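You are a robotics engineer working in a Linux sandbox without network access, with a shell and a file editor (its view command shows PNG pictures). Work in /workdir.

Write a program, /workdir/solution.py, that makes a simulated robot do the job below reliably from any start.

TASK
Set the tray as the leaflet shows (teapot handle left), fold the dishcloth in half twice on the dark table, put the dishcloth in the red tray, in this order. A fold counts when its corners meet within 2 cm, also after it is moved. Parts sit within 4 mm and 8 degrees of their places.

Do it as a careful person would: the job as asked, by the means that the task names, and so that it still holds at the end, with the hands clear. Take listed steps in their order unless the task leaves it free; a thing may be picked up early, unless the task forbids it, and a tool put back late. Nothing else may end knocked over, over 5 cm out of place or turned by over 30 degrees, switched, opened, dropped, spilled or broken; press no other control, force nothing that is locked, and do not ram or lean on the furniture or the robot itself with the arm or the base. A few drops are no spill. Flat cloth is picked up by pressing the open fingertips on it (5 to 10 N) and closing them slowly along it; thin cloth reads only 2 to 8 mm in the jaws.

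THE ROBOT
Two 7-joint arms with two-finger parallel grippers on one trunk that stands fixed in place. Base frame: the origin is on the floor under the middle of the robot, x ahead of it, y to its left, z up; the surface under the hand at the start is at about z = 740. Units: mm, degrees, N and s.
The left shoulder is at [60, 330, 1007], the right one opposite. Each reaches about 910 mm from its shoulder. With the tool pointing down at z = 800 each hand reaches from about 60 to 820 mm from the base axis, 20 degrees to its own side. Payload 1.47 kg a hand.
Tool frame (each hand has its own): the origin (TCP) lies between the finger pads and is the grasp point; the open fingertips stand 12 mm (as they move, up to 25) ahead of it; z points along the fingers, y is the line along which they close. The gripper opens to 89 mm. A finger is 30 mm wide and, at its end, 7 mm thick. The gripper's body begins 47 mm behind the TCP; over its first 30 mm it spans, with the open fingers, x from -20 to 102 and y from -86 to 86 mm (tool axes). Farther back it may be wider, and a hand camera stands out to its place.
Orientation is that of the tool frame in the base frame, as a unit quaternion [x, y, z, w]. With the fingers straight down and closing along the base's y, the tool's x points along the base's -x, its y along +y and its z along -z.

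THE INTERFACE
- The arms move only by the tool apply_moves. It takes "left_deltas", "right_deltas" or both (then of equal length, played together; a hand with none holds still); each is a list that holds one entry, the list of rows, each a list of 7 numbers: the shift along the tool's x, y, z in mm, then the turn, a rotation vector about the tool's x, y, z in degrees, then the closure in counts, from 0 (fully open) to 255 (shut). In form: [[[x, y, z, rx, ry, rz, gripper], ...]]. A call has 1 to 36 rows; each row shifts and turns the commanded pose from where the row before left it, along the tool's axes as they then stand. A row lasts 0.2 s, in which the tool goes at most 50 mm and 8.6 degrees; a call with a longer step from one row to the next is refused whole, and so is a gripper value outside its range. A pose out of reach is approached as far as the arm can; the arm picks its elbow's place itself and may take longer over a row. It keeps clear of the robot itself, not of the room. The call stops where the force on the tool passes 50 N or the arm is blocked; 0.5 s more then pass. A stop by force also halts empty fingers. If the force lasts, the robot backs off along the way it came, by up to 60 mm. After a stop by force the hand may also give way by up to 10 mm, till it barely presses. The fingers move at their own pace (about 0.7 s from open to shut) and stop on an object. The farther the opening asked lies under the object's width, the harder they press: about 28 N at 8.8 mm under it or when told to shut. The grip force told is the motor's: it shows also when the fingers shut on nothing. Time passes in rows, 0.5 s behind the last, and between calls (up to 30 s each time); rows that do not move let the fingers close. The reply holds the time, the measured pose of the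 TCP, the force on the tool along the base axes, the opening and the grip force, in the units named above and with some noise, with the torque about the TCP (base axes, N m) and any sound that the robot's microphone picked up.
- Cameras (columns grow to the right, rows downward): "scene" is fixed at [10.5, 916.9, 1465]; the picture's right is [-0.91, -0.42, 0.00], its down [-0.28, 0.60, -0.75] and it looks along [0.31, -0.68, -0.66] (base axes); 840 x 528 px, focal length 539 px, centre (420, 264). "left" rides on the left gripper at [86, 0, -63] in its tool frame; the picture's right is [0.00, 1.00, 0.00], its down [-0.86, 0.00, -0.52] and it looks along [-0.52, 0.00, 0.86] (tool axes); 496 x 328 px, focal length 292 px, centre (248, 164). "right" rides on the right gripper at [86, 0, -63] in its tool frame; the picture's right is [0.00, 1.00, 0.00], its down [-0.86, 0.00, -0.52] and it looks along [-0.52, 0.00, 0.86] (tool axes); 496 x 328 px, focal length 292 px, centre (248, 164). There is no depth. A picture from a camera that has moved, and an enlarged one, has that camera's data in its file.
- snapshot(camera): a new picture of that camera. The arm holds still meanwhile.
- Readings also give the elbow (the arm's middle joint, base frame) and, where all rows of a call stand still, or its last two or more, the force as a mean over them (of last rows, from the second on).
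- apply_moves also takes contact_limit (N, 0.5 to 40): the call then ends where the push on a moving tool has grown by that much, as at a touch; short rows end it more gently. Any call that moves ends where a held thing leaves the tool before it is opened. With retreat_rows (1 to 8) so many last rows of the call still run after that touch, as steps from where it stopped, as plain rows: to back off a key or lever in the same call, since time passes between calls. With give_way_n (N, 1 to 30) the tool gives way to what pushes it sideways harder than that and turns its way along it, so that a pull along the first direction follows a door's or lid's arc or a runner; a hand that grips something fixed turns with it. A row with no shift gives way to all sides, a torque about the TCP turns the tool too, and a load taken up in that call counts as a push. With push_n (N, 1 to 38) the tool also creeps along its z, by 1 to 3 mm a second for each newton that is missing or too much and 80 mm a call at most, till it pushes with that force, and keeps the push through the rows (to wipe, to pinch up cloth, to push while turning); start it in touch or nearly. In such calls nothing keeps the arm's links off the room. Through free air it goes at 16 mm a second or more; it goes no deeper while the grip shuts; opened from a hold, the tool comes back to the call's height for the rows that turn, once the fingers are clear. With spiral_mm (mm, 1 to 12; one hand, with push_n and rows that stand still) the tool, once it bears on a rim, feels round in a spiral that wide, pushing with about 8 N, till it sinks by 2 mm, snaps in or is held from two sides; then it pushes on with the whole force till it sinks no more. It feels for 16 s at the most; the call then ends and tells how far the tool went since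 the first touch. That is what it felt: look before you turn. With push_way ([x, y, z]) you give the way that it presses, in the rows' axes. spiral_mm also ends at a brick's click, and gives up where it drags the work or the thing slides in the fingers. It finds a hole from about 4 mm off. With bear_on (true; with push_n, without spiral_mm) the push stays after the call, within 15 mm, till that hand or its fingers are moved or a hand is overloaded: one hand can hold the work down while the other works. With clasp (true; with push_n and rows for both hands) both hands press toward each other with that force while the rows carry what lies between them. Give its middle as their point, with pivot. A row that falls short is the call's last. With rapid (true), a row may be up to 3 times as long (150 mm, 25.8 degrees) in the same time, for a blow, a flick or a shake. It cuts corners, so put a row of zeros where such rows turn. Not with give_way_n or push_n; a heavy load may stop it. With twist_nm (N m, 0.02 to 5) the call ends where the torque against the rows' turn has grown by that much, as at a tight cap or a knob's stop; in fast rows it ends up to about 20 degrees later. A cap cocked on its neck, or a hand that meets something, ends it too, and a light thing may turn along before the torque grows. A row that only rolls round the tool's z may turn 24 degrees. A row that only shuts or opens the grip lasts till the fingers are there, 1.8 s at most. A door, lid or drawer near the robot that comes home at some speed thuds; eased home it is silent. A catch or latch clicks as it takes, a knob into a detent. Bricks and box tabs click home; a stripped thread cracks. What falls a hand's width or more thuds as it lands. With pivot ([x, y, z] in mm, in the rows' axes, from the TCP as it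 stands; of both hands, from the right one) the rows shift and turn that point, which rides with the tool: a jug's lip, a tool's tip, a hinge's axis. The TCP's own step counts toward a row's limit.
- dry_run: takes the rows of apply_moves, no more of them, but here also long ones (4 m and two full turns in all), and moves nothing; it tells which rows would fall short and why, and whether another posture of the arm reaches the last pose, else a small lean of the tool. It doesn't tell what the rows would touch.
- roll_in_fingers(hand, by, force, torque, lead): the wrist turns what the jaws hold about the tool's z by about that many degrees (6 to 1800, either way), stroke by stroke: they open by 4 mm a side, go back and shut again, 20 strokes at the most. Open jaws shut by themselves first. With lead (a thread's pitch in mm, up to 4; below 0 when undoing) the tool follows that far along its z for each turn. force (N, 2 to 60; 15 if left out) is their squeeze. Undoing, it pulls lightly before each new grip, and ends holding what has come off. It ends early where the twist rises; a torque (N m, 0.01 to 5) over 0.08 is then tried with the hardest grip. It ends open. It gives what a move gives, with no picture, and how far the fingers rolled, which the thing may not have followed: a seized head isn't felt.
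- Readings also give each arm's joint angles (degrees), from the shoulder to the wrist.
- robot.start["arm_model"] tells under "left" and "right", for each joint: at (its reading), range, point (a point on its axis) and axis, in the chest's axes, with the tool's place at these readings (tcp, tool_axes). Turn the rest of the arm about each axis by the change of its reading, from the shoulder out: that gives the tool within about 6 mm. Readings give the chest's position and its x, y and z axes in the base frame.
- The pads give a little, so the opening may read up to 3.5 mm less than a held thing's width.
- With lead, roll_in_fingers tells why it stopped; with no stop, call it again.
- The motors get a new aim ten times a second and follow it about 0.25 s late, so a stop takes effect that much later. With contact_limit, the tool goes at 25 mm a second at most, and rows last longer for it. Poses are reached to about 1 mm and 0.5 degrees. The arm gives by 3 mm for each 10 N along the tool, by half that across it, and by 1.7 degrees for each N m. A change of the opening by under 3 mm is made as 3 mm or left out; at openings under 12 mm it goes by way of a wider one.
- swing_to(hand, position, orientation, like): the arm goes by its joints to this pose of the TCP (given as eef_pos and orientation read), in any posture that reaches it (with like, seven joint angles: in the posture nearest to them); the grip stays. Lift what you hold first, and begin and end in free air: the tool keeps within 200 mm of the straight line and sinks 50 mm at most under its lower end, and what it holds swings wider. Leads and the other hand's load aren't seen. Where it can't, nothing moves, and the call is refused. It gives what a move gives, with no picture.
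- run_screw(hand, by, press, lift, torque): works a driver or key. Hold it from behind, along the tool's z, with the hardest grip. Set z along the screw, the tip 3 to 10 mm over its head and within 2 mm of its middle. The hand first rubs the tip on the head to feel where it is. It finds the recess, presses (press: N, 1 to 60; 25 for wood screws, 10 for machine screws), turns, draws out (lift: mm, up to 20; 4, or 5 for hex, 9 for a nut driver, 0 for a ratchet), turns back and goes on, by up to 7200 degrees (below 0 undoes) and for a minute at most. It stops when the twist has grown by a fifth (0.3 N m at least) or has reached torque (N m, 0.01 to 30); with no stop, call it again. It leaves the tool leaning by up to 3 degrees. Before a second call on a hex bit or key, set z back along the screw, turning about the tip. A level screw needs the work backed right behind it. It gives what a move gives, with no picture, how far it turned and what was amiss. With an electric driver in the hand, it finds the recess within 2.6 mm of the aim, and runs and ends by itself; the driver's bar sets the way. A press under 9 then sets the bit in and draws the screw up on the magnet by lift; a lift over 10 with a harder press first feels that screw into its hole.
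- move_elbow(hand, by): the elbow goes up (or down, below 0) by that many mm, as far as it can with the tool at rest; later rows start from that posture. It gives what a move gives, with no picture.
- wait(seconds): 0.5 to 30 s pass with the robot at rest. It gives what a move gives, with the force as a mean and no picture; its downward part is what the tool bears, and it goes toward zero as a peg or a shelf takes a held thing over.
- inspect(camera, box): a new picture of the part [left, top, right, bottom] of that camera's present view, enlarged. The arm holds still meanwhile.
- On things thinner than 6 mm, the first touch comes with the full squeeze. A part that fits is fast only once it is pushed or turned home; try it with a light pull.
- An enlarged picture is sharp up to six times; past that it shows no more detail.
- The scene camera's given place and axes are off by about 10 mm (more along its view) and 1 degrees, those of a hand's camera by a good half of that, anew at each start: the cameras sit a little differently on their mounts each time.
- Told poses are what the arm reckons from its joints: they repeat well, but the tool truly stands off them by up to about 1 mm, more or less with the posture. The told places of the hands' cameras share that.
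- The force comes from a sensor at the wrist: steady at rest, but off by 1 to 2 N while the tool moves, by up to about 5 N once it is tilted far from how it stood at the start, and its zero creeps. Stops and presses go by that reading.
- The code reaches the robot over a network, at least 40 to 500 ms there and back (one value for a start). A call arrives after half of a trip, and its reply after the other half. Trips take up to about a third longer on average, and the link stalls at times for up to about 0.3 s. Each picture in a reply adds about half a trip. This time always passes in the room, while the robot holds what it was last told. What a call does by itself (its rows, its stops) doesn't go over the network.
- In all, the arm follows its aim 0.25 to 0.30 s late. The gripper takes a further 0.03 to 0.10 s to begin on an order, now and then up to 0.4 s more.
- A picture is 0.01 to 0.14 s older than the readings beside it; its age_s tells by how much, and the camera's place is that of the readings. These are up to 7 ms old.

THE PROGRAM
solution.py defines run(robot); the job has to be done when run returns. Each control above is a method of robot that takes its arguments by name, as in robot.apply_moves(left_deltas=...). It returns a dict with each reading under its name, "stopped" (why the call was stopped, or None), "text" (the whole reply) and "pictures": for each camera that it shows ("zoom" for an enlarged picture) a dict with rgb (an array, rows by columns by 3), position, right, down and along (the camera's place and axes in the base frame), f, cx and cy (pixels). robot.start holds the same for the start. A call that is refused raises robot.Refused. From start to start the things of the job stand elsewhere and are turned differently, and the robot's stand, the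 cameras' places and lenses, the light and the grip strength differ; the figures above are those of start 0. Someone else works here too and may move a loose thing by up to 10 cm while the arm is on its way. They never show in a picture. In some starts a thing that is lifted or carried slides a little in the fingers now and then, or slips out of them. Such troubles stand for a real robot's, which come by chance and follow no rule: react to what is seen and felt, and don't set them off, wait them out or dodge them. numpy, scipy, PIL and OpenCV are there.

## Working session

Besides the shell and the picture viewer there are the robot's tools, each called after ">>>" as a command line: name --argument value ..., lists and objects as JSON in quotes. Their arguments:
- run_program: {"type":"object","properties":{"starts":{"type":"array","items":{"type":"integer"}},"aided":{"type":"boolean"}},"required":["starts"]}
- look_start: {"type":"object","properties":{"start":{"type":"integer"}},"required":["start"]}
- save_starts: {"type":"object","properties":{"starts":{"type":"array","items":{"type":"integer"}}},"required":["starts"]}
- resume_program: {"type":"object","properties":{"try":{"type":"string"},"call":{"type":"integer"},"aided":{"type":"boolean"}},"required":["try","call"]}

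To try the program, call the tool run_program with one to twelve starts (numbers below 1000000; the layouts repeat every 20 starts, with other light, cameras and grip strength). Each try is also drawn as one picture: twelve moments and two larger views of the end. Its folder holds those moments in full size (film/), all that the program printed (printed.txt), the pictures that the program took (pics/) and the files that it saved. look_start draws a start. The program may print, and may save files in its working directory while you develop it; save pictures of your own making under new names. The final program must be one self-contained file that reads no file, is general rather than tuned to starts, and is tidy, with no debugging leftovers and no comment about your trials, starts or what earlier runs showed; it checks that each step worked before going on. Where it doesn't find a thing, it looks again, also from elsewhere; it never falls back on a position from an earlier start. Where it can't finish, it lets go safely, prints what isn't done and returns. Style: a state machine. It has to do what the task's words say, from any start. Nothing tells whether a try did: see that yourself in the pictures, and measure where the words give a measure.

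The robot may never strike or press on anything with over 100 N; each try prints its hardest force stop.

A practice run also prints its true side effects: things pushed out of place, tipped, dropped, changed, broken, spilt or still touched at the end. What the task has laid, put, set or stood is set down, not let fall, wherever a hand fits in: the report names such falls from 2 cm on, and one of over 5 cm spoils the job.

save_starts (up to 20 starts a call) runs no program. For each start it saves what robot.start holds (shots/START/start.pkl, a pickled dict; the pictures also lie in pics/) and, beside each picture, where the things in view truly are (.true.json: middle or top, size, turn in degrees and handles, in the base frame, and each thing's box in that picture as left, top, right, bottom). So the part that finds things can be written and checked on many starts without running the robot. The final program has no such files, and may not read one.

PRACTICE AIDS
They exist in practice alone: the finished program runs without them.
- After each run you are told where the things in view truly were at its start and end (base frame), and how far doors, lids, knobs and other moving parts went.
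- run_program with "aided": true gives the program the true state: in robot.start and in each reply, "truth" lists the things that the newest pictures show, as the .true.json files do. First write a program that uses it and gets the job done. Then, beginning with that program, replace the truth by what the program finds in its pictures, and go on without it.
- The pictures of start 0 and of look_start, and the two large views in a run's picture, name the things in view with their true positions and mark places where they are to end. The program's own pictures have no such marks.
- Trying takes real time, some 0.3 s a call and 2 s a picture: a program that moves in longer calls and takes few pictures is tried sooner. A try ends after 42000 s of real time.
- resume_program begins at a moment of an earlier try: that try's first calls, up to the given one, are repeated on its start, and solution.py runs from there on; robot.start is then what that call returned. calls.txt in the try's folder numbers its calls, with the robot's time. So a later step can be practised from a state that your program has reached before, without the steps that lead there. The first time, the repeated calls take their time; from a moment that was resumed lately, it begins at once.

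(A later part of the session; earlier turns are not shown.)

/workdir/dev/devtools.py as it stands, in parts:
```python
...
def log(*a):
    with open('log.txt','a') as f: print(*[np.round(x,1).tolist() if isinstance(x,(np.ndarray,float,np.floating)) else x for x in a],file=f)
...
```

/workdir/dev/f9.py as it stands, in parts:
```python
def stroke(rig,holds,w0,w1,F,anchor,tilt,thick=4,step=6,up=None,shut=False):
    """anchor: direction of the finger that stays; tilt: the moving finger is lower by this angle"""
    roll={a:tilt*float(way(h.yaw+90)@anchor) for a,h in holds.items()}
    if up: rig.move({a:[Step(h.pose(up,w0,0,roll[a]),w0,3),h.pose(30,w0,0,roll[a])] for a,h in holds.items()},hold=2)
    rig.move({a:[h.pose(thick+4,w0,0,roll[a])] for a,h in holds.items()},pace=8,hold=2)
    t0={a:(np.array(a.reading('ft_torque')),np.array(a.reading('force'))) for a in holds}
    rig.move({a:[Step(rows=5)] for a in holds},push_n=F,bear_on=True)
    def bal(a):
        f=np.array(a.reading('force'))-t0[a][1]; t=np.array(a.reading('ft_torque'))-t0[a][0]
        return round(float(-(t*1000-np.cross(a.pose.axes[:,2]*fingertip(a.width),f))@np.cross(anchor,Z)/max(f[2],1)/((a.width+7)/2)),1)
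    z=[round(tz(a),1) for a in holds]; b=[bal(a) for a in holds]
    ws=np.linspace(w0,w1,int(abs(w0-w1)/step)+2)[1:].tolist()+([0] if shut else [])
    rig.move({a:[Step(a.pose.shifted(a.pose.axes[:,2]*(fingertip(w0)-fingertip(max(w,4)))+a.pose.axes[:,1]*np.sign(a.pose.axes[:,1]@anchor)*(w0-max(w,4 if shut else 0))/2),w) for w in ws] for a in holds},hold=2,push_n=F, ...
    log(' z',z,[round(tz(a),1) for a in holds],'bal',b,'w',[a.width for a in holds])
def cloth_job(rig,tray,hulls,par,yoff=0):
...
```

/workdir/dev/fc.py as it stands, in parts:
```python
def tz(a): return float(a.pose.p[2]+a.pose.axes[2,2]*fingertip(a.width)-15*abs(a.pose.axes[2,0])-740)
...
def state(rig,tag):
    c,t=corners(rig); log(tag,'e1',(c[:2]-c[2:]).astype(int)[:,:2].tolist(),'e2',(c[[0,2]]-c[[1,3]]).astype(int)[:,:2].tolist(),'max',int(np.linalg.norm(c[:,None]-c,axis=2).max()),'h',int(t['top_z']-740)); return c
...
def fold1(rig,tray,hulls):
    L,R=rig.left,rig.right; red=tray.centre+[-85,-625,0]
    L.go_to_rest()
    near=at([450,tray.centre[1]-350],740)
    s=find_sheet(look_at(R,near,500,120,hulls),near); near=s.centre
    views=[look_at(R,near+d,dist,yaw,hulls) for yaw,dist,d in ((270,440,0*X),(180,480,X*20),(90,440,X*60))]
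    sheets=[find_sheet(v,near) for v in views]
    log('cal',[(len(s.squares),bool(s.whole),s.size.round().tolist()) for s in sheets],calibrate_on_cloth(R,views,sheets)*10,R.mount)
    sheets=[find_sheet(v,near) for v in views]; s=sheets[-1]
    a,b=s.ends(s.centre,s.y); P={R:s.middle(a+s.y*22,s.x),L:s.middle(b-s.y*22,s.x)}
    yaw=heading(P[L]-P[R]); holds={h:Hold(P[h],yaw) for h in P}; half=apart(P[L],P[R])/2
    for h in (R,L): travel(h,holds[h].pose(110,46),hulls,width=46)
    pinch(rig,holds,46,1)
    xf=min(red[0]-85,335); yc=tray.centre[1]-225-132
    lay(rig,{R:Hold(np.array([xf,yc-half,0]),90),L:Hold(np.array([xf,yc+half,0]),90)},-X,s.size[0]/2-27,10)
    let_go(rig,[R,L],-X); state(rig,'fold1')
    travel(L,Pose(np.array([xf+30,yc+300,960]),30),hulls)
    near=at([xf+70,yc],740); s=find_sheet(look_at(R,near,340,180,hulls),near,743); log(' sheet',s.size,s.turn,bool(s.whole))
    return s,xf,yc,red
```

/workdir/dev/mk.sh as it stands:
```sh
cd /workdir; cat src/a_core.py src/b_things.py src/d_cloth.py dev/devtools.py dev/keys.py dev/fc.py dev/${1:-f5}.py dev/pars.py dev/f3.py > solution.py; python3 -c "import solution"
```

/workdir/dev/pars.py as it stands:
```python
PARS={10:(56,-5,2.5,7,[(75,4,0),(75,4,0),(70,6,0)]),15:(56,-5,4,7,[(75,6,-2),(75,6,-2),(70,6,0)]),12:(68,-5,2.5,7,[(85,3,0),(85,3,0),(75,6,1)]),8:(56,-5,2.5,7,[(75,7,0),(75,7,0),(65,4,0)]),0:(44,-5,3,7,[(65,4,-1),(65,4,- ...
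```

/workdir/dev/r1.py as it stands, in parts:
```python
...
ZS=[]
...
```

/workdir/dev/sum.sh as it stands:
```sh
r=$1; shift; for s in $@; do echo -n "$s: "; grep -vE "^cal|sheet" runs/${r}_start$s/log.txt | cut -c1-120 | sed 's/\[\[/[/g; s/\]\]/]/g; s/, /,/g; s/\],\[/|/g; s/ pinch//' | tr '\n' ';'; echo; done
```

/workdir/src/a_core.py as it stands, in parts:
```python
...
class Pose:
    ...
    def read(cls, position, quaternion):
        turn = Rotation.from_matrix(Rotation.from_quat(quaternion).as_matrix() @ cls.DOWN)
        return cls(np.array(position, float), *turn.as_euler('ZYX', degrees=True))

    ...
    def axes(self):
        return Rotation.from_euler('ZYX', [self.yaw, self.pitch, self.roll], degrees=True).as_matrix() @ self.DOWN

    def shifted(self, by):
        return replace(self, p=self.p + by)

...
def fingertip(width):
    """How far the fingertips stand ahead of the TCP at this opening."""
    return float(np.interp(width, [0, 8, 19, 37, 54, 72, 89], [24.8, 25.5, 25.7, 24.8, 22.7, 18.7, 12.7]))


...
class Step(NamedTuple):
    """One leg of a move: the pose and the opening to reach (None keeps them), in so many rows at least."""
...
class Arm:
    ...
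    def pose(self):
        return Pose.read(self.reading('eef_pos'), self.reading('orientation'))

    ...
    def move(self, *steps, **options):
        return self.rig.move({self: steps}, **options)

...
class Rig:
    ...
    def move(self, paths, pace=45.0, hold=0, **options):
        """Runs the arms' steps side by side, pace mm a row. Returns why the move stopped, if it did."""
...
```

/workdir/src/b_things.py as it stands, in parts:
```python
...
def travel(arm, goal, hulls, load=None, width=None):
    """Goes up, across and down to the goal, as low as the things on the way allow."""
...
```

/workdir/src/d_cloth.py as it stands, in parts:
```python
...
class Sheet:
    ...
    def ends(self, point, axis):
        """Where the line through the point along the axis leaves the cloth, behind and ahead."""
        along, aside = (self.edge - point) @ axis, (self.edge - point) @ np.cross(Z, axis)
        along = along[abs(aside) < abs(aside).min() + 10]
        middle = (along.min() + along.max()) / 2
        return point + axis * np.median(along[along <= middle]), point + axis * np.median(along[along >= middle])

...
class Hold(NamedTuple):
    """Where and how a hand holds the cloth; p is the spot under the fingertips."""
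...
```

View /workdir/dev/a.png

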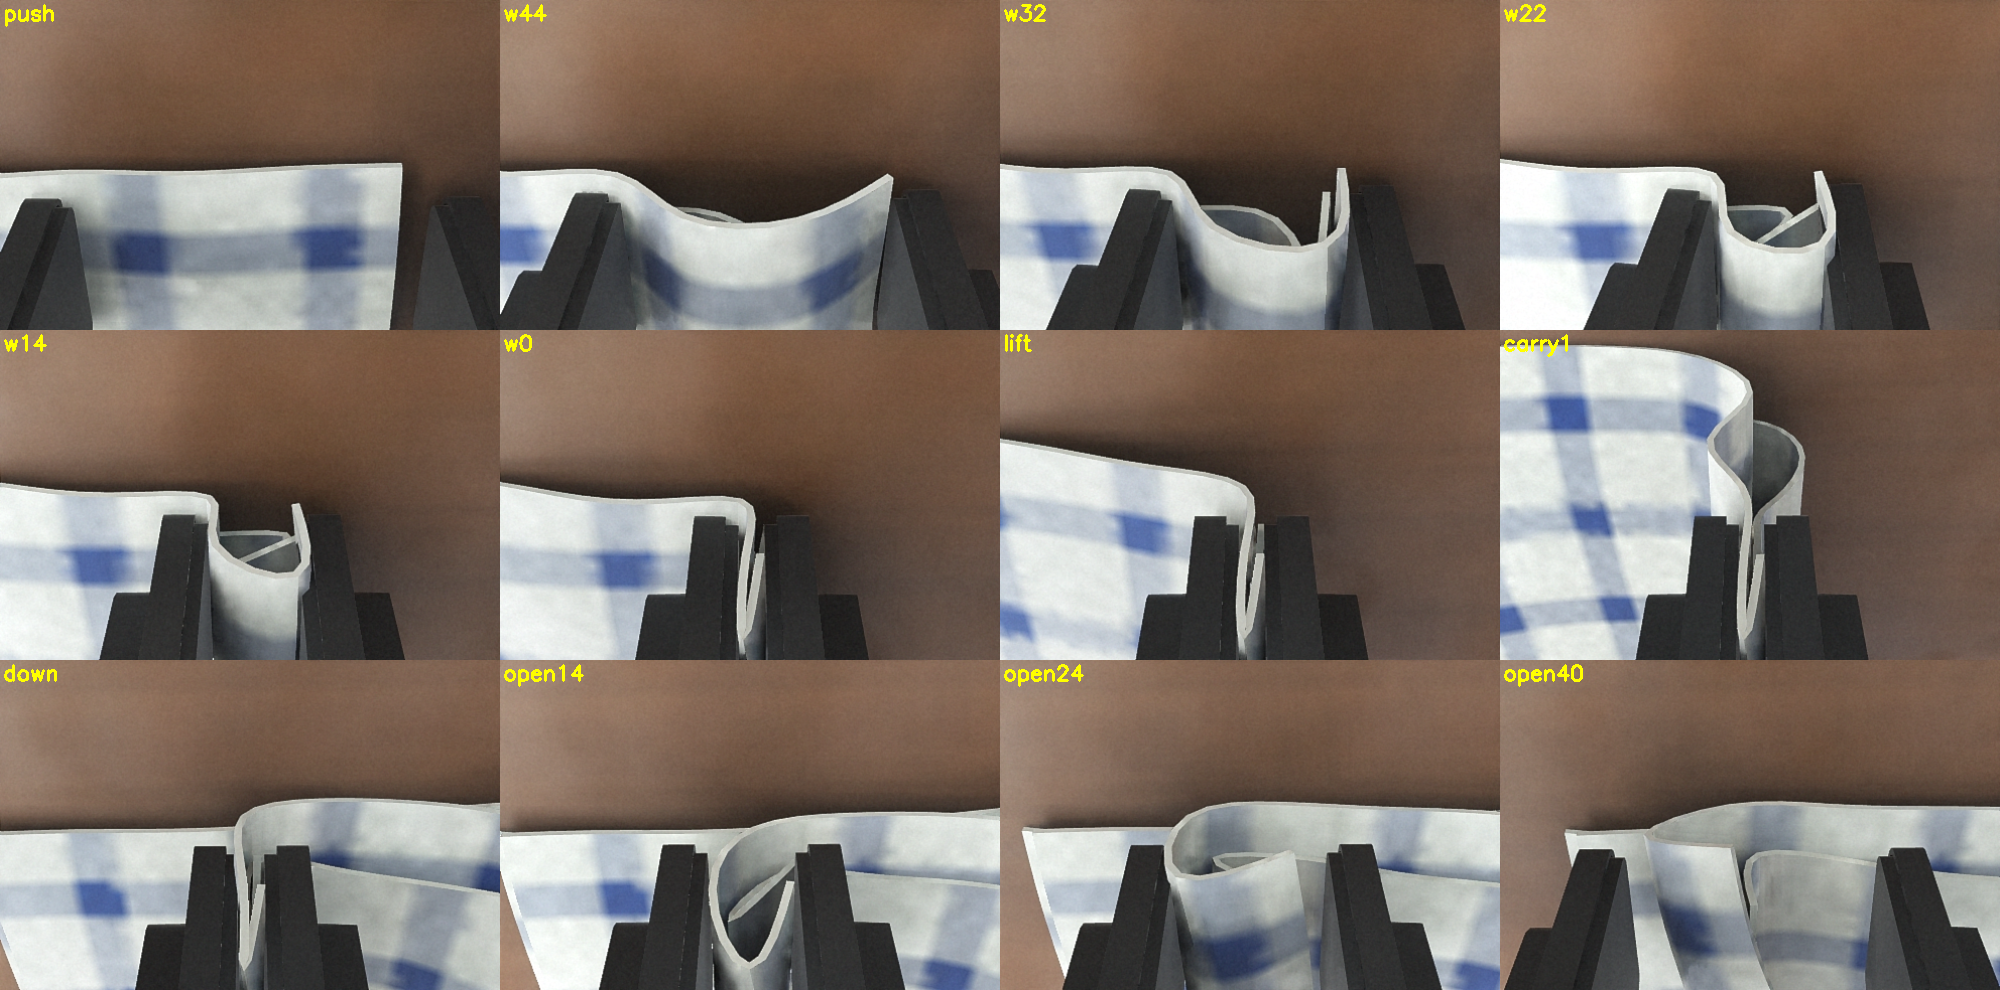

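```bash
cd /workdir; sed -n '/^def stroke/,/^def cloth_job/p' dev/f9.py | head -n -1 | sed "s/shut=False):/shut=False,mid=None):/" > dev/tmp; python3 - <<'EOF'
s=open('/workdir/dev/tmp').read()
old=s[s.index("    rig.move({a:[Step(a.pose.shifted(a.pose.axes[:,2]"):s.index("    log(' z'")]
new='''    for part in ([ws] if mid is None else [[w for w in ws if w>=mid],[w for w in ws if w<mid]]):
        w0=max(a.asked for a in holds)
        rig.move({a:[Step(a.pose.shifted(a.pose.axes[:,2]*(fingertip(w0)-fingertip(max(w,4)))+a.pose.axes[:,1]*np.sign(a.pose.axes[:,1]@anchor)*(w0-max(w,4 if shut else 0))/2),w) for w in part] for a in holds},hold=2,push_n=F,bear_on=True)
        if mid and part[-1]>=mid: zoom(rig,rig.right,f'w{part[-1]:.0f}')
'''
z='''ZS=[]
def zoom(rig,arm,label,box=(158,125,338,245)):
    r=rig.robot.inspect(camera=arm.name,box=list(box)); im=np.asarray(r['pictures']['zoom']['rgb'],np.uint8)[:,:,::-1].copy()
    im=cv2.resize(im,(330,220),interpolation=cv2.INTER_AREA); cv2.putText(im,label,(3,20),0,.7,(0,255,255),2); ZS.append(im); cv2.imwrite('z.png',np.hstack(ZS))
def drag(rig,holds,by,F,thick=6):
    rig.move({a:[Step(h.pose(45),0,3)] for a,h in holds.items()},hold=2); rig.move({a:[h.pose(thick+3)] for a,h in holds.items()},pace=10,hold=1)
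    rig.move({a:[Step(rows=6)] for a in holds},push_n=F,bear_on=True); z=[round(tz(a),1) for a in holds]
    rig.move({a:[a.pose.shifted(by)] for a in holds},pace=4,hold=2,push_n=F,bear_on=True); log(' drag z',z,[round(tz(a),1) for a in holds])
    rig.move({a:[a.pose.shifted(Z*45)] for a in holds},pace=15)
'''
open('/workdir/dev/fc.py','a').write(z+s.replace(old,new))
EOF
cat > dev/zz.py <<'EOF'
import sys,cv2,numpy as np
ims=[cv2.imread(f'runs/{sys.argv[1]}_start{s}/z.png') for s in sys.argv[2].split(',')]; w=max(i.shape[1] for i in ims)
im=np.vstack([np.pad(i,((0,0),(0,w-i.shape[1]),(0,0))) for i in ims]); sc=float(sys.argv[3]) if len(sys.argv)>3 else 1
cv2.imwrite('dev/a.png',cv2.resize(im,None,fx=sc,fy=sc,interpolation=cv2.INTER_AREA))
EOF
cat > dev/f10.py <<'EOF'
def cloth_job(rig,tray,hulls,par,yoff=0):
    L,R=rig.left,rig.right
    W2,tail,tilt,F,pitch,inx,Fd=par; log('PAR',par)
    s,xf,yc,red=fold1(rig,tray,hulls)
    a,b=s.ends(s.centre,s.x); E={L:s.ends(a+s.x*25,s.y),R:s.ends(b-s.x*inx,s.y)}; u=s.y; m=tail+W2
    yaws={R:(s.turn+180,pitch),L:(s.turn,-12)}
    holds={h:Hold(E[h][0]+u*(tail+W2/2),*yaws[h]) for h in (L,R)}
    travel(R,holds[R].pose(110,W2),hulls,width=W2); travel(L,holds[L].pose(110,W2,Y*150),hulls,width=W2)
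    A={h:Hold(E[h][0]+u*m,*yaws[h]) for h in holds}; B={h:Hold(E[h][1]-u*(m-2)+s.x*4,*yaws[h]) for h in holds}
    stroke(rig,holds,W2,14,F,u,tilt,up=85,shut=True,mid=22)
    rig.move({h:[A[h].pose(20)] for h in holds},pace=8,hold=1); zoom(rig,R,'lifted'); c=state(rig,'lifted'); log(' w',L.width,R.width,'tail z',c[[0,2],2]-740-tz(R))
    rig.move({h:[A[h].pose(25,0,u*15),A[h].pose(48,0,u*45),B[h].pose(48,0,-u*35),B[h].pose(25,0,-u*8),B[h].pose(13)] for h in holds},pace=12,hold=2)
    rig.move({h:[Step(B[h].pose(13,w,u*(w-4)/2),w) for w in (14,)] for h in holds},pace=12,hold=1); zoom(rig,R,'open14')
    rig.move({h:[Step(B[h].pose(13,w,u*(w-4)/2),w) for w in (24,35,50)]+[B[h].pose(35,50,u*35),B[h].pose(70,50,u*35)] for h in holds},pace=12,hold=1); zoom(rig,R,'open',(100,60,420,273)); state(rig,'open')
    for k in range(2):
        drag(rig,{R:Hold(E[R][1]-u*55-s.x*8,s.turn+180)},u*12,Fd); state(rig,'drag')
    zoom(rig,R,'dragged',(100,60,420,273))
EOF
sed -i 's/yc=tray.centre\[1\]-225-132/yc=tray.centre[1]-225-142/' dev/fc.py
echo "PARS={10:(56,-5,1,9,-15,32,2),15:(56,10,0,9,-15,32,3),12:(32,-5,2.5,7,0,25,1.5),8:(44,-5,1,9,-20,32,2),0:(44,8,0,10,-20,32,3),9:(34,-6,1,10,-12,32,2)}" > dev/pars.py; sh dev/mk.sh f10
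```

```text
(no output)
```

>>> run_program --starts '[10,15,12,8,0,9]' --aided true

```text
start 10: the program ran to its end; ended at 120 s after 55 calls; force stops 0; side effects: none; picture: runs/030_start10/film.png
truly, at the start (base frame, mm): clay teapot middle [274.0, 381.0, 772.0], turned -10.0 degrees; tea strainer middle [231.0, 251.0, 758.0], turned 99.0 degrees; teapot lid middle [244.0, 170.0, 756.0], turned 87.0 degrees; green tea caddy middle [549.0, 506.0, 775.0], turned -78.0 degrees; caddy lid middle [341.0, 224.0, 750.0], turned 95.0 degrees; tasting cup middle [314.0, 514.0, 765.0], turned -79.0 degrees; tasting cup middle [650.0, 605.0, 765.0], turned -61.0 degrees; tasting cup middle [459.0, 543.0, 765.0], turned 46.0 degrees; tasting cup middle [344.0, 623.0, 765.0], turned 60.0 degrees; dishcloth middle [428.0, -33.0, 741.0], its own corners [[243.0, 98.0, 741.0], [261.0, -175.0, 741.0], [604.0, -158.0, 741.0], [586.0, 115.0, 742.0]], 100% lying open; dark table top [530.0, 100.0, 740.0], turned -90.0 degrees; towel basket top [400.0, -300.0, 745.0], turned -90.0 degrees; bamboo tea tray middle [485.0, 325.0, 748.0], turned -90.0 degrees; tea tray leaflet middle [721.0, 326.0, 873.0], turned -96.0 degrees; red tray middle [400.0, -300.0, 755.0], turned -90.0 degrees
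truly, at the end (base frame, mm): clay teapot middle [274.0, 381.0, 772.0], turned -10.0 degrees; tea strainer middle [231.0, 251.0, 758.0], turned 99.0 degrees; teapot lid middle [244.0, 170.0, 756.0], turned 87.0 degrees; green tea caddy middle [549.0, 506.0, 775.0], turned -78.0 degrees; caddy lid middle [341.0, 224.0, 750.0], turned 95.0 degrees; tasting cup middle [314.0, 514.0, 765.0], turned -79.0 degrees; tasting cup middle [650.0, 605.0, 765.0], turned -61.0 degrees; tasting cup middle [459.0, 543.0, 765.0], turned 46.0 degrees; tasting cup middle [344.0, 623.0, 765.0], turned 60.0 degrees; dishcloth middle [382.0, 46.0, 748.0], its own corners [[459.0, 123.0, 741.0], [388.0, -3.0, 769.0], [460.0, 72.0, 763.0], [460.0, 121.0, 744.0]], 26% lying open; dark table top [530.0, 100.0, 740.0], turned -90.0 degrees; towel basket top [400.0, -300.0, 745.0], turned -90.0 degrees; bamboo tea tray middle [485.0, 325.0, 748.0], turned -90.0 degrees; red tray middle [400.0, -300.0, 755.0], turned -90.0 degrees; tea tray leaflet middle [721.0, 326.0, 873.0], turned -96.0 degrees

start 15: the program ran to its end; ended at 114 s after 55 calls; force stops 0; side effects: none; picture: runs/030_start15/film.png
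truly, at the start (base frame, mm): clay teapot middle [361.0, 380.0, 772.0], turned 1.0 degrees; tea strainer middle [326.0, 255.0, 758.0], turned 90.0 degrees; teapot lid middle [287.0, 166.0, 756.0], turned 92.0 degrees; green tea caddy middle [311.0, 520.0, 775.0], turned 139.0 degrees; caddy lid middle [401.0, 169.0, 750.0], turned 104.0 degrees; tasting cup middle [461.0, 614.0, 765.0], turned -47.0 degrees; tasting cup middle [621.0, 515.0, 765.0], turned 72.0 degrees; tasting cup middle [395.0, 517.0, 765.0], turned 165.0 degrees; tasting cup middle [562.0, 624.0, 765.0], turned 100.0 degrees; dishcloth middle [487.0, -35.0, 741.0], its own corners [[323.0, 120.0, 741.0], [302.0, -152.0, 741.0], [644.0, -184.0, 741.0], [664.0, 89.0, 742.0]], 100% lying open; dark table top [580.0, 100.0, 740.0], turned -90.0 degrees; towel basket top [450.0, -300.0, 745.0], turned -90.0 degrees; bamboo tea tray middle [535.0, 325.0, 748.0], turned -90.0 degrees; red tray middle [450.0, -300.0, 755.0], turned -90.0 degrees; tea tray leaflet middle [782.0, 252.0, 873.0], turned -87.0 degrees
truly, at the end (base frame, mm): clay teapot middle [361.0, 380.0, 772.0], turned 1.0 degrees; tea strainer middle [326.0, 255.0, 758.0], turned 90.0 degrees; teapot lid middle [287.0, 166.0, 756.0], turned 92.0 degrees; green tea caddy middle [311.0, 520.0, 775.0], turned 139.0 degrees; caddy lid middle [401.0, 169.0, 750.0], turned 104.0 degrees; tasting cup middle [461.0, 614.0, 765.0], turned -47.0 degrees; tasting cup middle [621.0, 515.0, 765.0], turned 72.0 degrees; tasting cup middle [395.0, 517.0, 765.0], turned 165.0 degrees; tasting cup middle [562.0, 624.0, 765.0], turned 100.0 degrees; dishcloth middle [387.0, 53.0, 749.0], its own corners [[461.0, 112.0, 741.0], [456.0, 33.0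, 751.0], [477.0, 18.0, 752.0], [461.0, 106.0, 743.0]], 21% lying open; dark table top [580.0, 100.0, 740.0], turned -90.0 degrees; bamboo tea tray middle [535.0, 325.0, 748.0], turned -90.0 degrees; red tray middle [450.0, -300.0, 755.0], turned -90.0 degrees; tea tray leaflet middle [782.0, 252.0, 873.0], turned -87.0 degrees

start 12: the program ran to its end; ended at 124 s after 55 calls; force stops 0; side effects: none; picture: runs/030_start12/film.png
truly, at the start (base frame, mm): clay teapot middle [309.0, 373.0, 772.0], turned -1.0 degrees; tea strainer middle [246.0, 188.0, 758.0], turned 69.0 degrees; teapot lid middle [267.0, 101.0, 756.0], turned 89.0 degrees; green tea caddy middle [342.0, 191.0, 775.0], turned 100.0 degrees; caddy lid middle [350.0, 109.0, 750.0], turned 85.0 degrees; tasting cup middle [265.0, 505.0, 765.0], turned 41.0 degrees; tasting cup middle [435.0, 468.0, 765.0], turned 103.0 degrees; tasting cup middle [454.0, 573.0, 765.0], turned -117.0 degrees; tasting cup middle [639.0, 484.0, 765.0], turned 52.0 degrees; dishcloth middle [370.0, -80.0, 741.0], its own corners [[199.0, 68.0, 741.0], [191.0, -205.0, 741.0], [533.0, -221.0, 741.0], [541.0, 53.0, 742.0]], 100% lying open; dark table top [530.0, 50.0, 740.0], turned -90.0 degrees; towel basket top [400.0, -350.0, 745.0], turned -90.0 degrees; bamboo tea tray middle [485.0, 275.0, 748.0], turned -90.0 degrees; tea tray leaflet middle [752.0, 202.0, 873.0], turned -87.0 degrees
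truly, at the end (base frame, mm): clay teapot middle [309.0, 373.0, 772.0], turned -1.0 degrees; tea strainer middle [246.0, 188.0, 758.0], turned 69.0 degrees; teapot lid middle [267.0, 101.0, 756.0], turned 89.0 degrees; green tea caddy middle [342.0, 191.0, 775.0], turned 100.0 degrees; caddy lid middle [350.0, 109.0, 750.0], turned 85.0 degrees; tasting cup middle [265.0, 505.0, 765.0], turned 41.0 degrees; tasting cup middle [435.0, 468.0, 765.0], turned 103.0 degrees; tasting cup middle [454.0, 573.0, 765.0], turned -117.0 degrees; tasting cup middle [639.0, 484.0, 765.0], turned 52.0 degrees; dishcloth middle [386.0, -11.0, 747.0], its own corners [[454.0, 76.0, 741.0], [462.0, 30.0, 746.0], [462.0, 65.0, 749.0], [452.0, 75.0, 744.0]], 28% lying open; dark table top [530.0, 50.0, 740.0], turned -90.0 degrees; bamboo tea tray middle [485.0, 275.0, 748.0], turned -90.0 degrees; tea tray leaflet middle [752.0, 202.0, 873.0], turned -87.0 degrees; red tray middle [400.0, -350.0, 755.0], turned -90.0 degrees

start 8: the program ran to its end; ended at 142 s after 55 calls; force stops 0; side effects: none; picture: runs/030_start8/film.png
truly, at the start (base frame, mm): clay teapot middle [324.0, 327.0, 772.0], turned -3.0 degrees; tea strainer middle [302.0, 192.0, 758.0], turned 75.0 degrees; teapot lid middle [299.0, 106.0, 756.0], turned 96.0 degrees; green tea caddy middle [401.0, 210.0, 775.0], turned 91.0 degrees; caddy lid middle [417.0, 93.0, 750.0], turned -84.0 degrees; tasting cup middle [323.0, 465.0, 765.0], turned 72.0 degrees; tasting cup middle [492.0, 542.0, 765.0], turned -27.0 degrees; tasting cup middle [629.0, 555.0, 765.0], turned 134.0 degrees; tasting cup middle [429.0, 456.0, 765.0], turned -8.0 degrees; dishcloth middle [425.0, -88.0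, 741.0], its own corners [[251.0, 57.0, 741.0], [248.0, -217.0, 741.0], [591.0, -227.0, 741.0], [594.0, 47.0, 742.0]], 100% lying open; dark table top [580.0, 50.0, 740.0], turned -90.0 degrees; towel basket top [450.0, -350.0, 745.0], turned -90.0 degrees; bamboo tea tray middle [535.0, 275.0, 748.0], turned -90.0 degrees; tea tray leaflet middle [762.0, 263.0, 873.0], turned -84.0 degrees; red tray middle [450.0, -350.0, 755.0], turned -90.0 degrees
truly, at the end (base frame, mm): clay teapot middle [324.0, 327.0, 772.0], turned -3.0 degrees; tea strainer middle [302.0, 192.0, 758.0], turned 75.0 degrees; teapot lid middle [299.0, 106.0, 756.0], turned 96.0 degrees; green tea caddy middle [401.0, 210.0, 775.0], turned 91.0 degrees; caddy lid middle [411.0, 107.0, 750.0], turned -82.0 degrees; tasting cup middle [323.0, 465.0, 765.0], turned 72.0 degrees; tasting cup middle [492.0, 542.0, 765.0], turned -27.0 degrees; tasting cup middle [629.0, 555.0, 765.0], turned 134.0 degrees; tasting cup middle [429.0, 456.0, 765.0], turned -8.0 degrees; dishcloth middle [430.0, 0.0, 747.0], its own corners [[467.0, 107.0, 741.0], [477.0, 38.0, 758.0], [462.0, 100.0, 751.0], [466.0, 107.0, 744.0]], 30% lying open; dark table top [580.0, 50.0, 740.0], turned -90.0 degrees; bamboo tea tray middle [535.0, 275.0, 748.0], turned -90.0 degrees; red tray middle [437.0, -329.0, 755.0], turned -97.0 degrees; tea tray leaflet middle [762.0, 263.0, 873.0], turned -84.0 degrees

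start 0: the program ran to its end; ended at 109 s after 55 calls; force stops 0; side effects: none; picture: runs/030_start0/film.png
truly, at the start (base frame, mm): clay teapot middle [306.0, 307.0, 772.0], turned 4.0 degrees; tea strainer middle [249.0, 138.0, 758.0], turned 90.0 degrees; teapot lid middle [247.0, 55.0, 756.0], turned 78.0 degrees; green tea caddy middle [328.0, 168.0, 775.0], turned 87.0 degrees; caddy lid middle [338.0, 66.0, 750.0], turned 70.0 degrees; tasting cup middle [541.0, 437.0, 765.0], turned 134.0 degrees; tasting cup middle [255.0, 472.0, 765.0], turned -59.0 degrees; tasting cup middle [371.0, 447.0, 765.0], turned 74.0 degrees; tasting cup middle [432.0, 537.0, 765.0], turned -119.0 degrees; dishcloth middle [378.0, -133.0, 741.0], its own corners [[205.0, 13.0, 741.0], [200.0, -261.0, 741.0], [543.0, -273.0, 741.0], [548.0, 1.0, 742.0]], 100% lying open; dark table top [530.0, 0.0, 740.0], turned -90.0 degrees; towel basket top [400.0, -400.0, 745.0], turned -90.0 degrees; bamboo tea tray middle [485.0, 225.0, 748.0], turned -90.0 degrees; tea tray leaflet middle [755.0, 148.0, 873.0], turned -90.0 degrees; red tray middle [400.0, -400.0, 755.0], turned -90.0 degrees
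truly, at the end (base frame, mm): clay teapot middle [306.0, 307.0, 772.0], turned 4.0 degrees; tea strainer middle [249.0, 138.0, 758.0], turned 90.0 degrees; teapot lid middle [247.0, 55.0, 756.0], turned 78.0 degrees; green tea caddy middle [328.0, 168.0, 775.0], turned 87.0 degrees; caddy lid middle [338.0, 66.0, 750.0], turned 70.0 degrees; tasting cup middle [541.0, 437.0, 765.0], turned 134.0 degrees; tasting cup middle [255.0, 472.0, 765.0], turned -59.0 degrees; tasting cup middle [371.0, 447.0, 765.0], turned 74.0 degrees; tasting cup middle [432.0, 537.0, 765.0], turned -119.0 degrees; dishcloth middle [387.0, -50.0, 747.0], its own corners [[450.0, 30.0, 741.0], [471.0, -47.0, 749.0], [474.0, -43.0, 750.0], [446.0, 28.0, 743.0]], 24% lying open; dark table top [530.0, 0.0, 740.0], turned -90.0 degrees; bamboo tea tray middle [485.0, 225.0, 748.0], turned -90.0 degrees; red tray middle [400.0, -400.0, 755.0], turned -90.0 degrees; tea tray leaflet middle [755.0, 148.0, 873.0], turned -90.0 degrees

start 9: the program ran to its end; ended at 119 s after 55 calls; force stops 0; side effects: none; picture: runs/030_start9/film.png
truly, at the start (base frame, mm): clay teapot middle [340.0, 283.0, 772.0], turned -3.0 degrees; tea strainer middle [321.0, 150.0, 758.0], turned 110.0 degrees; teapot lid middle [314.0, 62.0, 756.0], turned 93.0 degrees; green tea caddy middle [405.0, 152.0, 775.0], turned 87.0 degrees; caddy lid middle [400.0, 66.0, 750.0], turned 94.0 degrees; tasting cup middle [390.0, 400.0, 765.0], turned 94.0 degrees; tasting cup middle [598.0, 442.0, 765.0], turned -101.0 degrees; tasting cup middle [514.0, 423.0, 765.0], turned -13.0 degrees; tasting cup middle [469.0, 545.0, 765.0], turned -31.0 degrees; dishcloth middle [436.0, -135.0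, 741.0], its own corners [[254.0, 0.0, 741.0], [266.0, -273.0, 741.0], [609.0, -264.0, 741.0], [597.0, 9.0, 742.0]], 100% lying open; dark table top [580.0, 0.0, 740.0], turned -90.0 degrees; towel basket top [450.0, -400.0, 745.0], turned -90.0 degrees; bamboo tea tray middle [535.0, 225.0, 748.0], turned -90.0 degrees
truly, at the end (base frame, mm): clay teapot middle [340.0, 283.0, 772.0], turned -3.0 degrees; tea strainer middle [321.0, 150.0, 758.0], turned 110.0 degrees; teapot lid middle [314.0, 62.0, 756.0], turned 93.0 degrees; green tea caddy middle [405.0, 152.0, 775.0], turned 87.0 degrees; caddy lid middle [400.0, 66.0, 750.0], turned 94.0 degrees; tasting cup middle [390.0, 400.0, 765.0], turned 94.0 degrees; tasting cup middle [598.0, 442.0, 765.0], turned -101.0 degrees; tasting cup middle [514.0, 423.0, 765.0], turned -13.0 degrees; tasting cup middle [469.0, 545.0, 765.0], turned -31.0 degrees; dishcloth middle [423.0, -79.0, 747.0], its own corners [[488.0, 37.0, 741.0], [494.0, -237.0, 744.0], [480.0, 20.0, 752.0], [497.0, 31.0, 743.0]], 43% lying open; dark table top [580.0, 0.0, 740.0], turned -90.0 degrees; towel basket top [427.0, -366.0, 745.0], turned -102.0 degrees; bamboo tea tray middle [535.0, 225.0, 748.0], turned -90.0 degrees; red tray middle [427.0, -366.0, 755.0], turned -102.0 degrees; tea tray leaflet middle [794.0, 179.0, 873.0], turned -96.0 degrees
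```

```bash
cd /workdir; sh dev/sum.sh 030 10 15 12 8 0 9 | cut -c1-1400; python3 dev/zz.py 030 10,15,12,8,0,9
```

```text
10: PAR (56,-5,1,9,-15,32,2);fold1 e1 [-6,0|-1,1] e2 [2,-274|7,-273] max 274 h 18; z [0.2,0.7] [1.2,1.8] bal [-0.6,-0.2] w [8.5,4.1];lifted e1 [-15,-39|0,1] e2 [-26,-261|-11,-221] max 262 h 36; w 4.4 3.7 tail z [-1.7,17.3];open e1 [-80,-74|-1,2] e2 [-88,-115|-9,-39] max 147 h 39; drag z [5.1] [5.4];drag e1 [-76,-71|-1,2] e2 [-79,-122|-4,-49] max 148 h 39; drag z [4.1] [4.1];drag e1 [-72,-75|-1,2] e2 [-71,-126|0,-49] max 147 h 38;
15: PAR (56,10,0,9,-15,32,3);fold1 e1 [-4,5|0,5] e2 [-6,-273|-2,-273] max 278 h 18; z [1.2,1.4] [3.0,1.2] bal [-0.7,0.2] w [4.4,4.4];lifted e1 [-12,-7|-1,6] e2 [-7,-217|4,-204] max 217 h 34; w 3.6 4.0 tail z [-13.1,-10.1];open e1 [-9,5|1,6] e2 [-10,-71|0,-70] max 76 h 40; drag z [9.7] [5.9];drag e1 [-12,5|0,6] e2 [-7,-79|5,-78] max 84 h 38; drag z [7.7] [7.5];drag e1 [-21,15|0,6] e2 [-5,-79|16,-88] max 95 h 36;
12: PAR (32,-5,2.5,7,0,25,1.5);fold1 e1 [-6,0|2,1] e2 [0,-274|8,-273] max 274 h 18; z [-0.3,1.0] [0.3,4.2] bal [-0.3,-1.4] w [7.2,5.6];lifted e1 [-9,-22|2,1] e2 [-3,-269|8,-246] max 269 h 26; w 2.0 2.0 tail z [-14.2,-1.2];open e1 [-7,-35|2,0] e2 [0,-47|9,-12] max 47 h 41; drag z [5.5] [4.2];drag e1 [-3,-35|2,1] e2 [4,-47|9,-11] max 47 h 41; drag z [5.0] [4.6];drag e1 [0,-35|2,1] e2 [8,-46|10,-10] max 46 h 41;
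8: PAR (44,-5,1,9,-20,32,2);fold1 e1 [-7,1|-1,2] e2 [0,-274|6,-273] max 275 h 17; z [18.7,0.2] [8.5,0.8] bal [-6.6,-0.3] w [0.0,4.4];lifted e1 [-8,1|0,2] e2 [-10,-233|-2,-232] max 234 h 33; w 0.0 2.9 tail z [0.5,4.5];open e1 [12,-56|-1,2] e2 [8,-67|-5,-9] max 69 h 42; drag z [7.5] [6.6];drag e1 [14,-62|0,1] e2 [9,-69|-5,-6] max 71 h 41; drag z [6.1] [6.2];drag e1 [15,-62|1,0] e2 [10,-69|-4,-7] max 71 h 41;
0: PAR (44,8,0,10,-20,32,3);fold1 e1 [-6,0|2,1] e2 [1,-274|9,-273] max 274 h 18; z [1.2,0.9] [1.6,1.0] bal [0.2,0.1] w [6.1,4.9];lifted e1 [-3,3|2,2] e2 [6,-233|11,-234] max 236 h 33; w 2.3 3.0 tail z [-8.1,-4.1];open e1 [-3,-4|4,1] e2 [9,-76|16,-71] max 77 h 31; drag z [7.0] [7.0];drag e1 [-3,-1|4,2] e2 [15,-76|22,-73] max 77 h 26; drag z [7.0] [6.7];drag e1 [-3,-4|4,2] e2 [21,-77|28,-71] max 80 h 26;
9: PAR (34,-6,1,10,-12,32,2);fold1 e1 [-7,3|-1,3] e2 [-2,-274|4,-274] max 277 h 18;STOP 79.5 the move fell short [('left',[337.0,-278.0,786.0|54.0,50.0,22.0,78.0,-35.0,54.0,-92.0]),('right',; z [19.2,0.6] [18.6,1.5] bal [-2.3,-1.1] w [0.0,1.6];lifted e1 [-4,-22|-8,7] e2 [-6,-270|-10,-241] max 270 h 26; w 0.0 1.6 tail z [-13.8,11.2];open e1 [-7,-254|-9,7] e2 [-14,-273|-16,-12] max 273 h 43; drag z [5.2] [4.1];drag e1 [6,-256|-9,7] e2 [-2,-274|-17,-11] max 274 h 40; drag z [4.8] [4.1];drag e1 [14,-257|-9,6] e2 [6,-274|-17,-11] max 274 h 40;
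```

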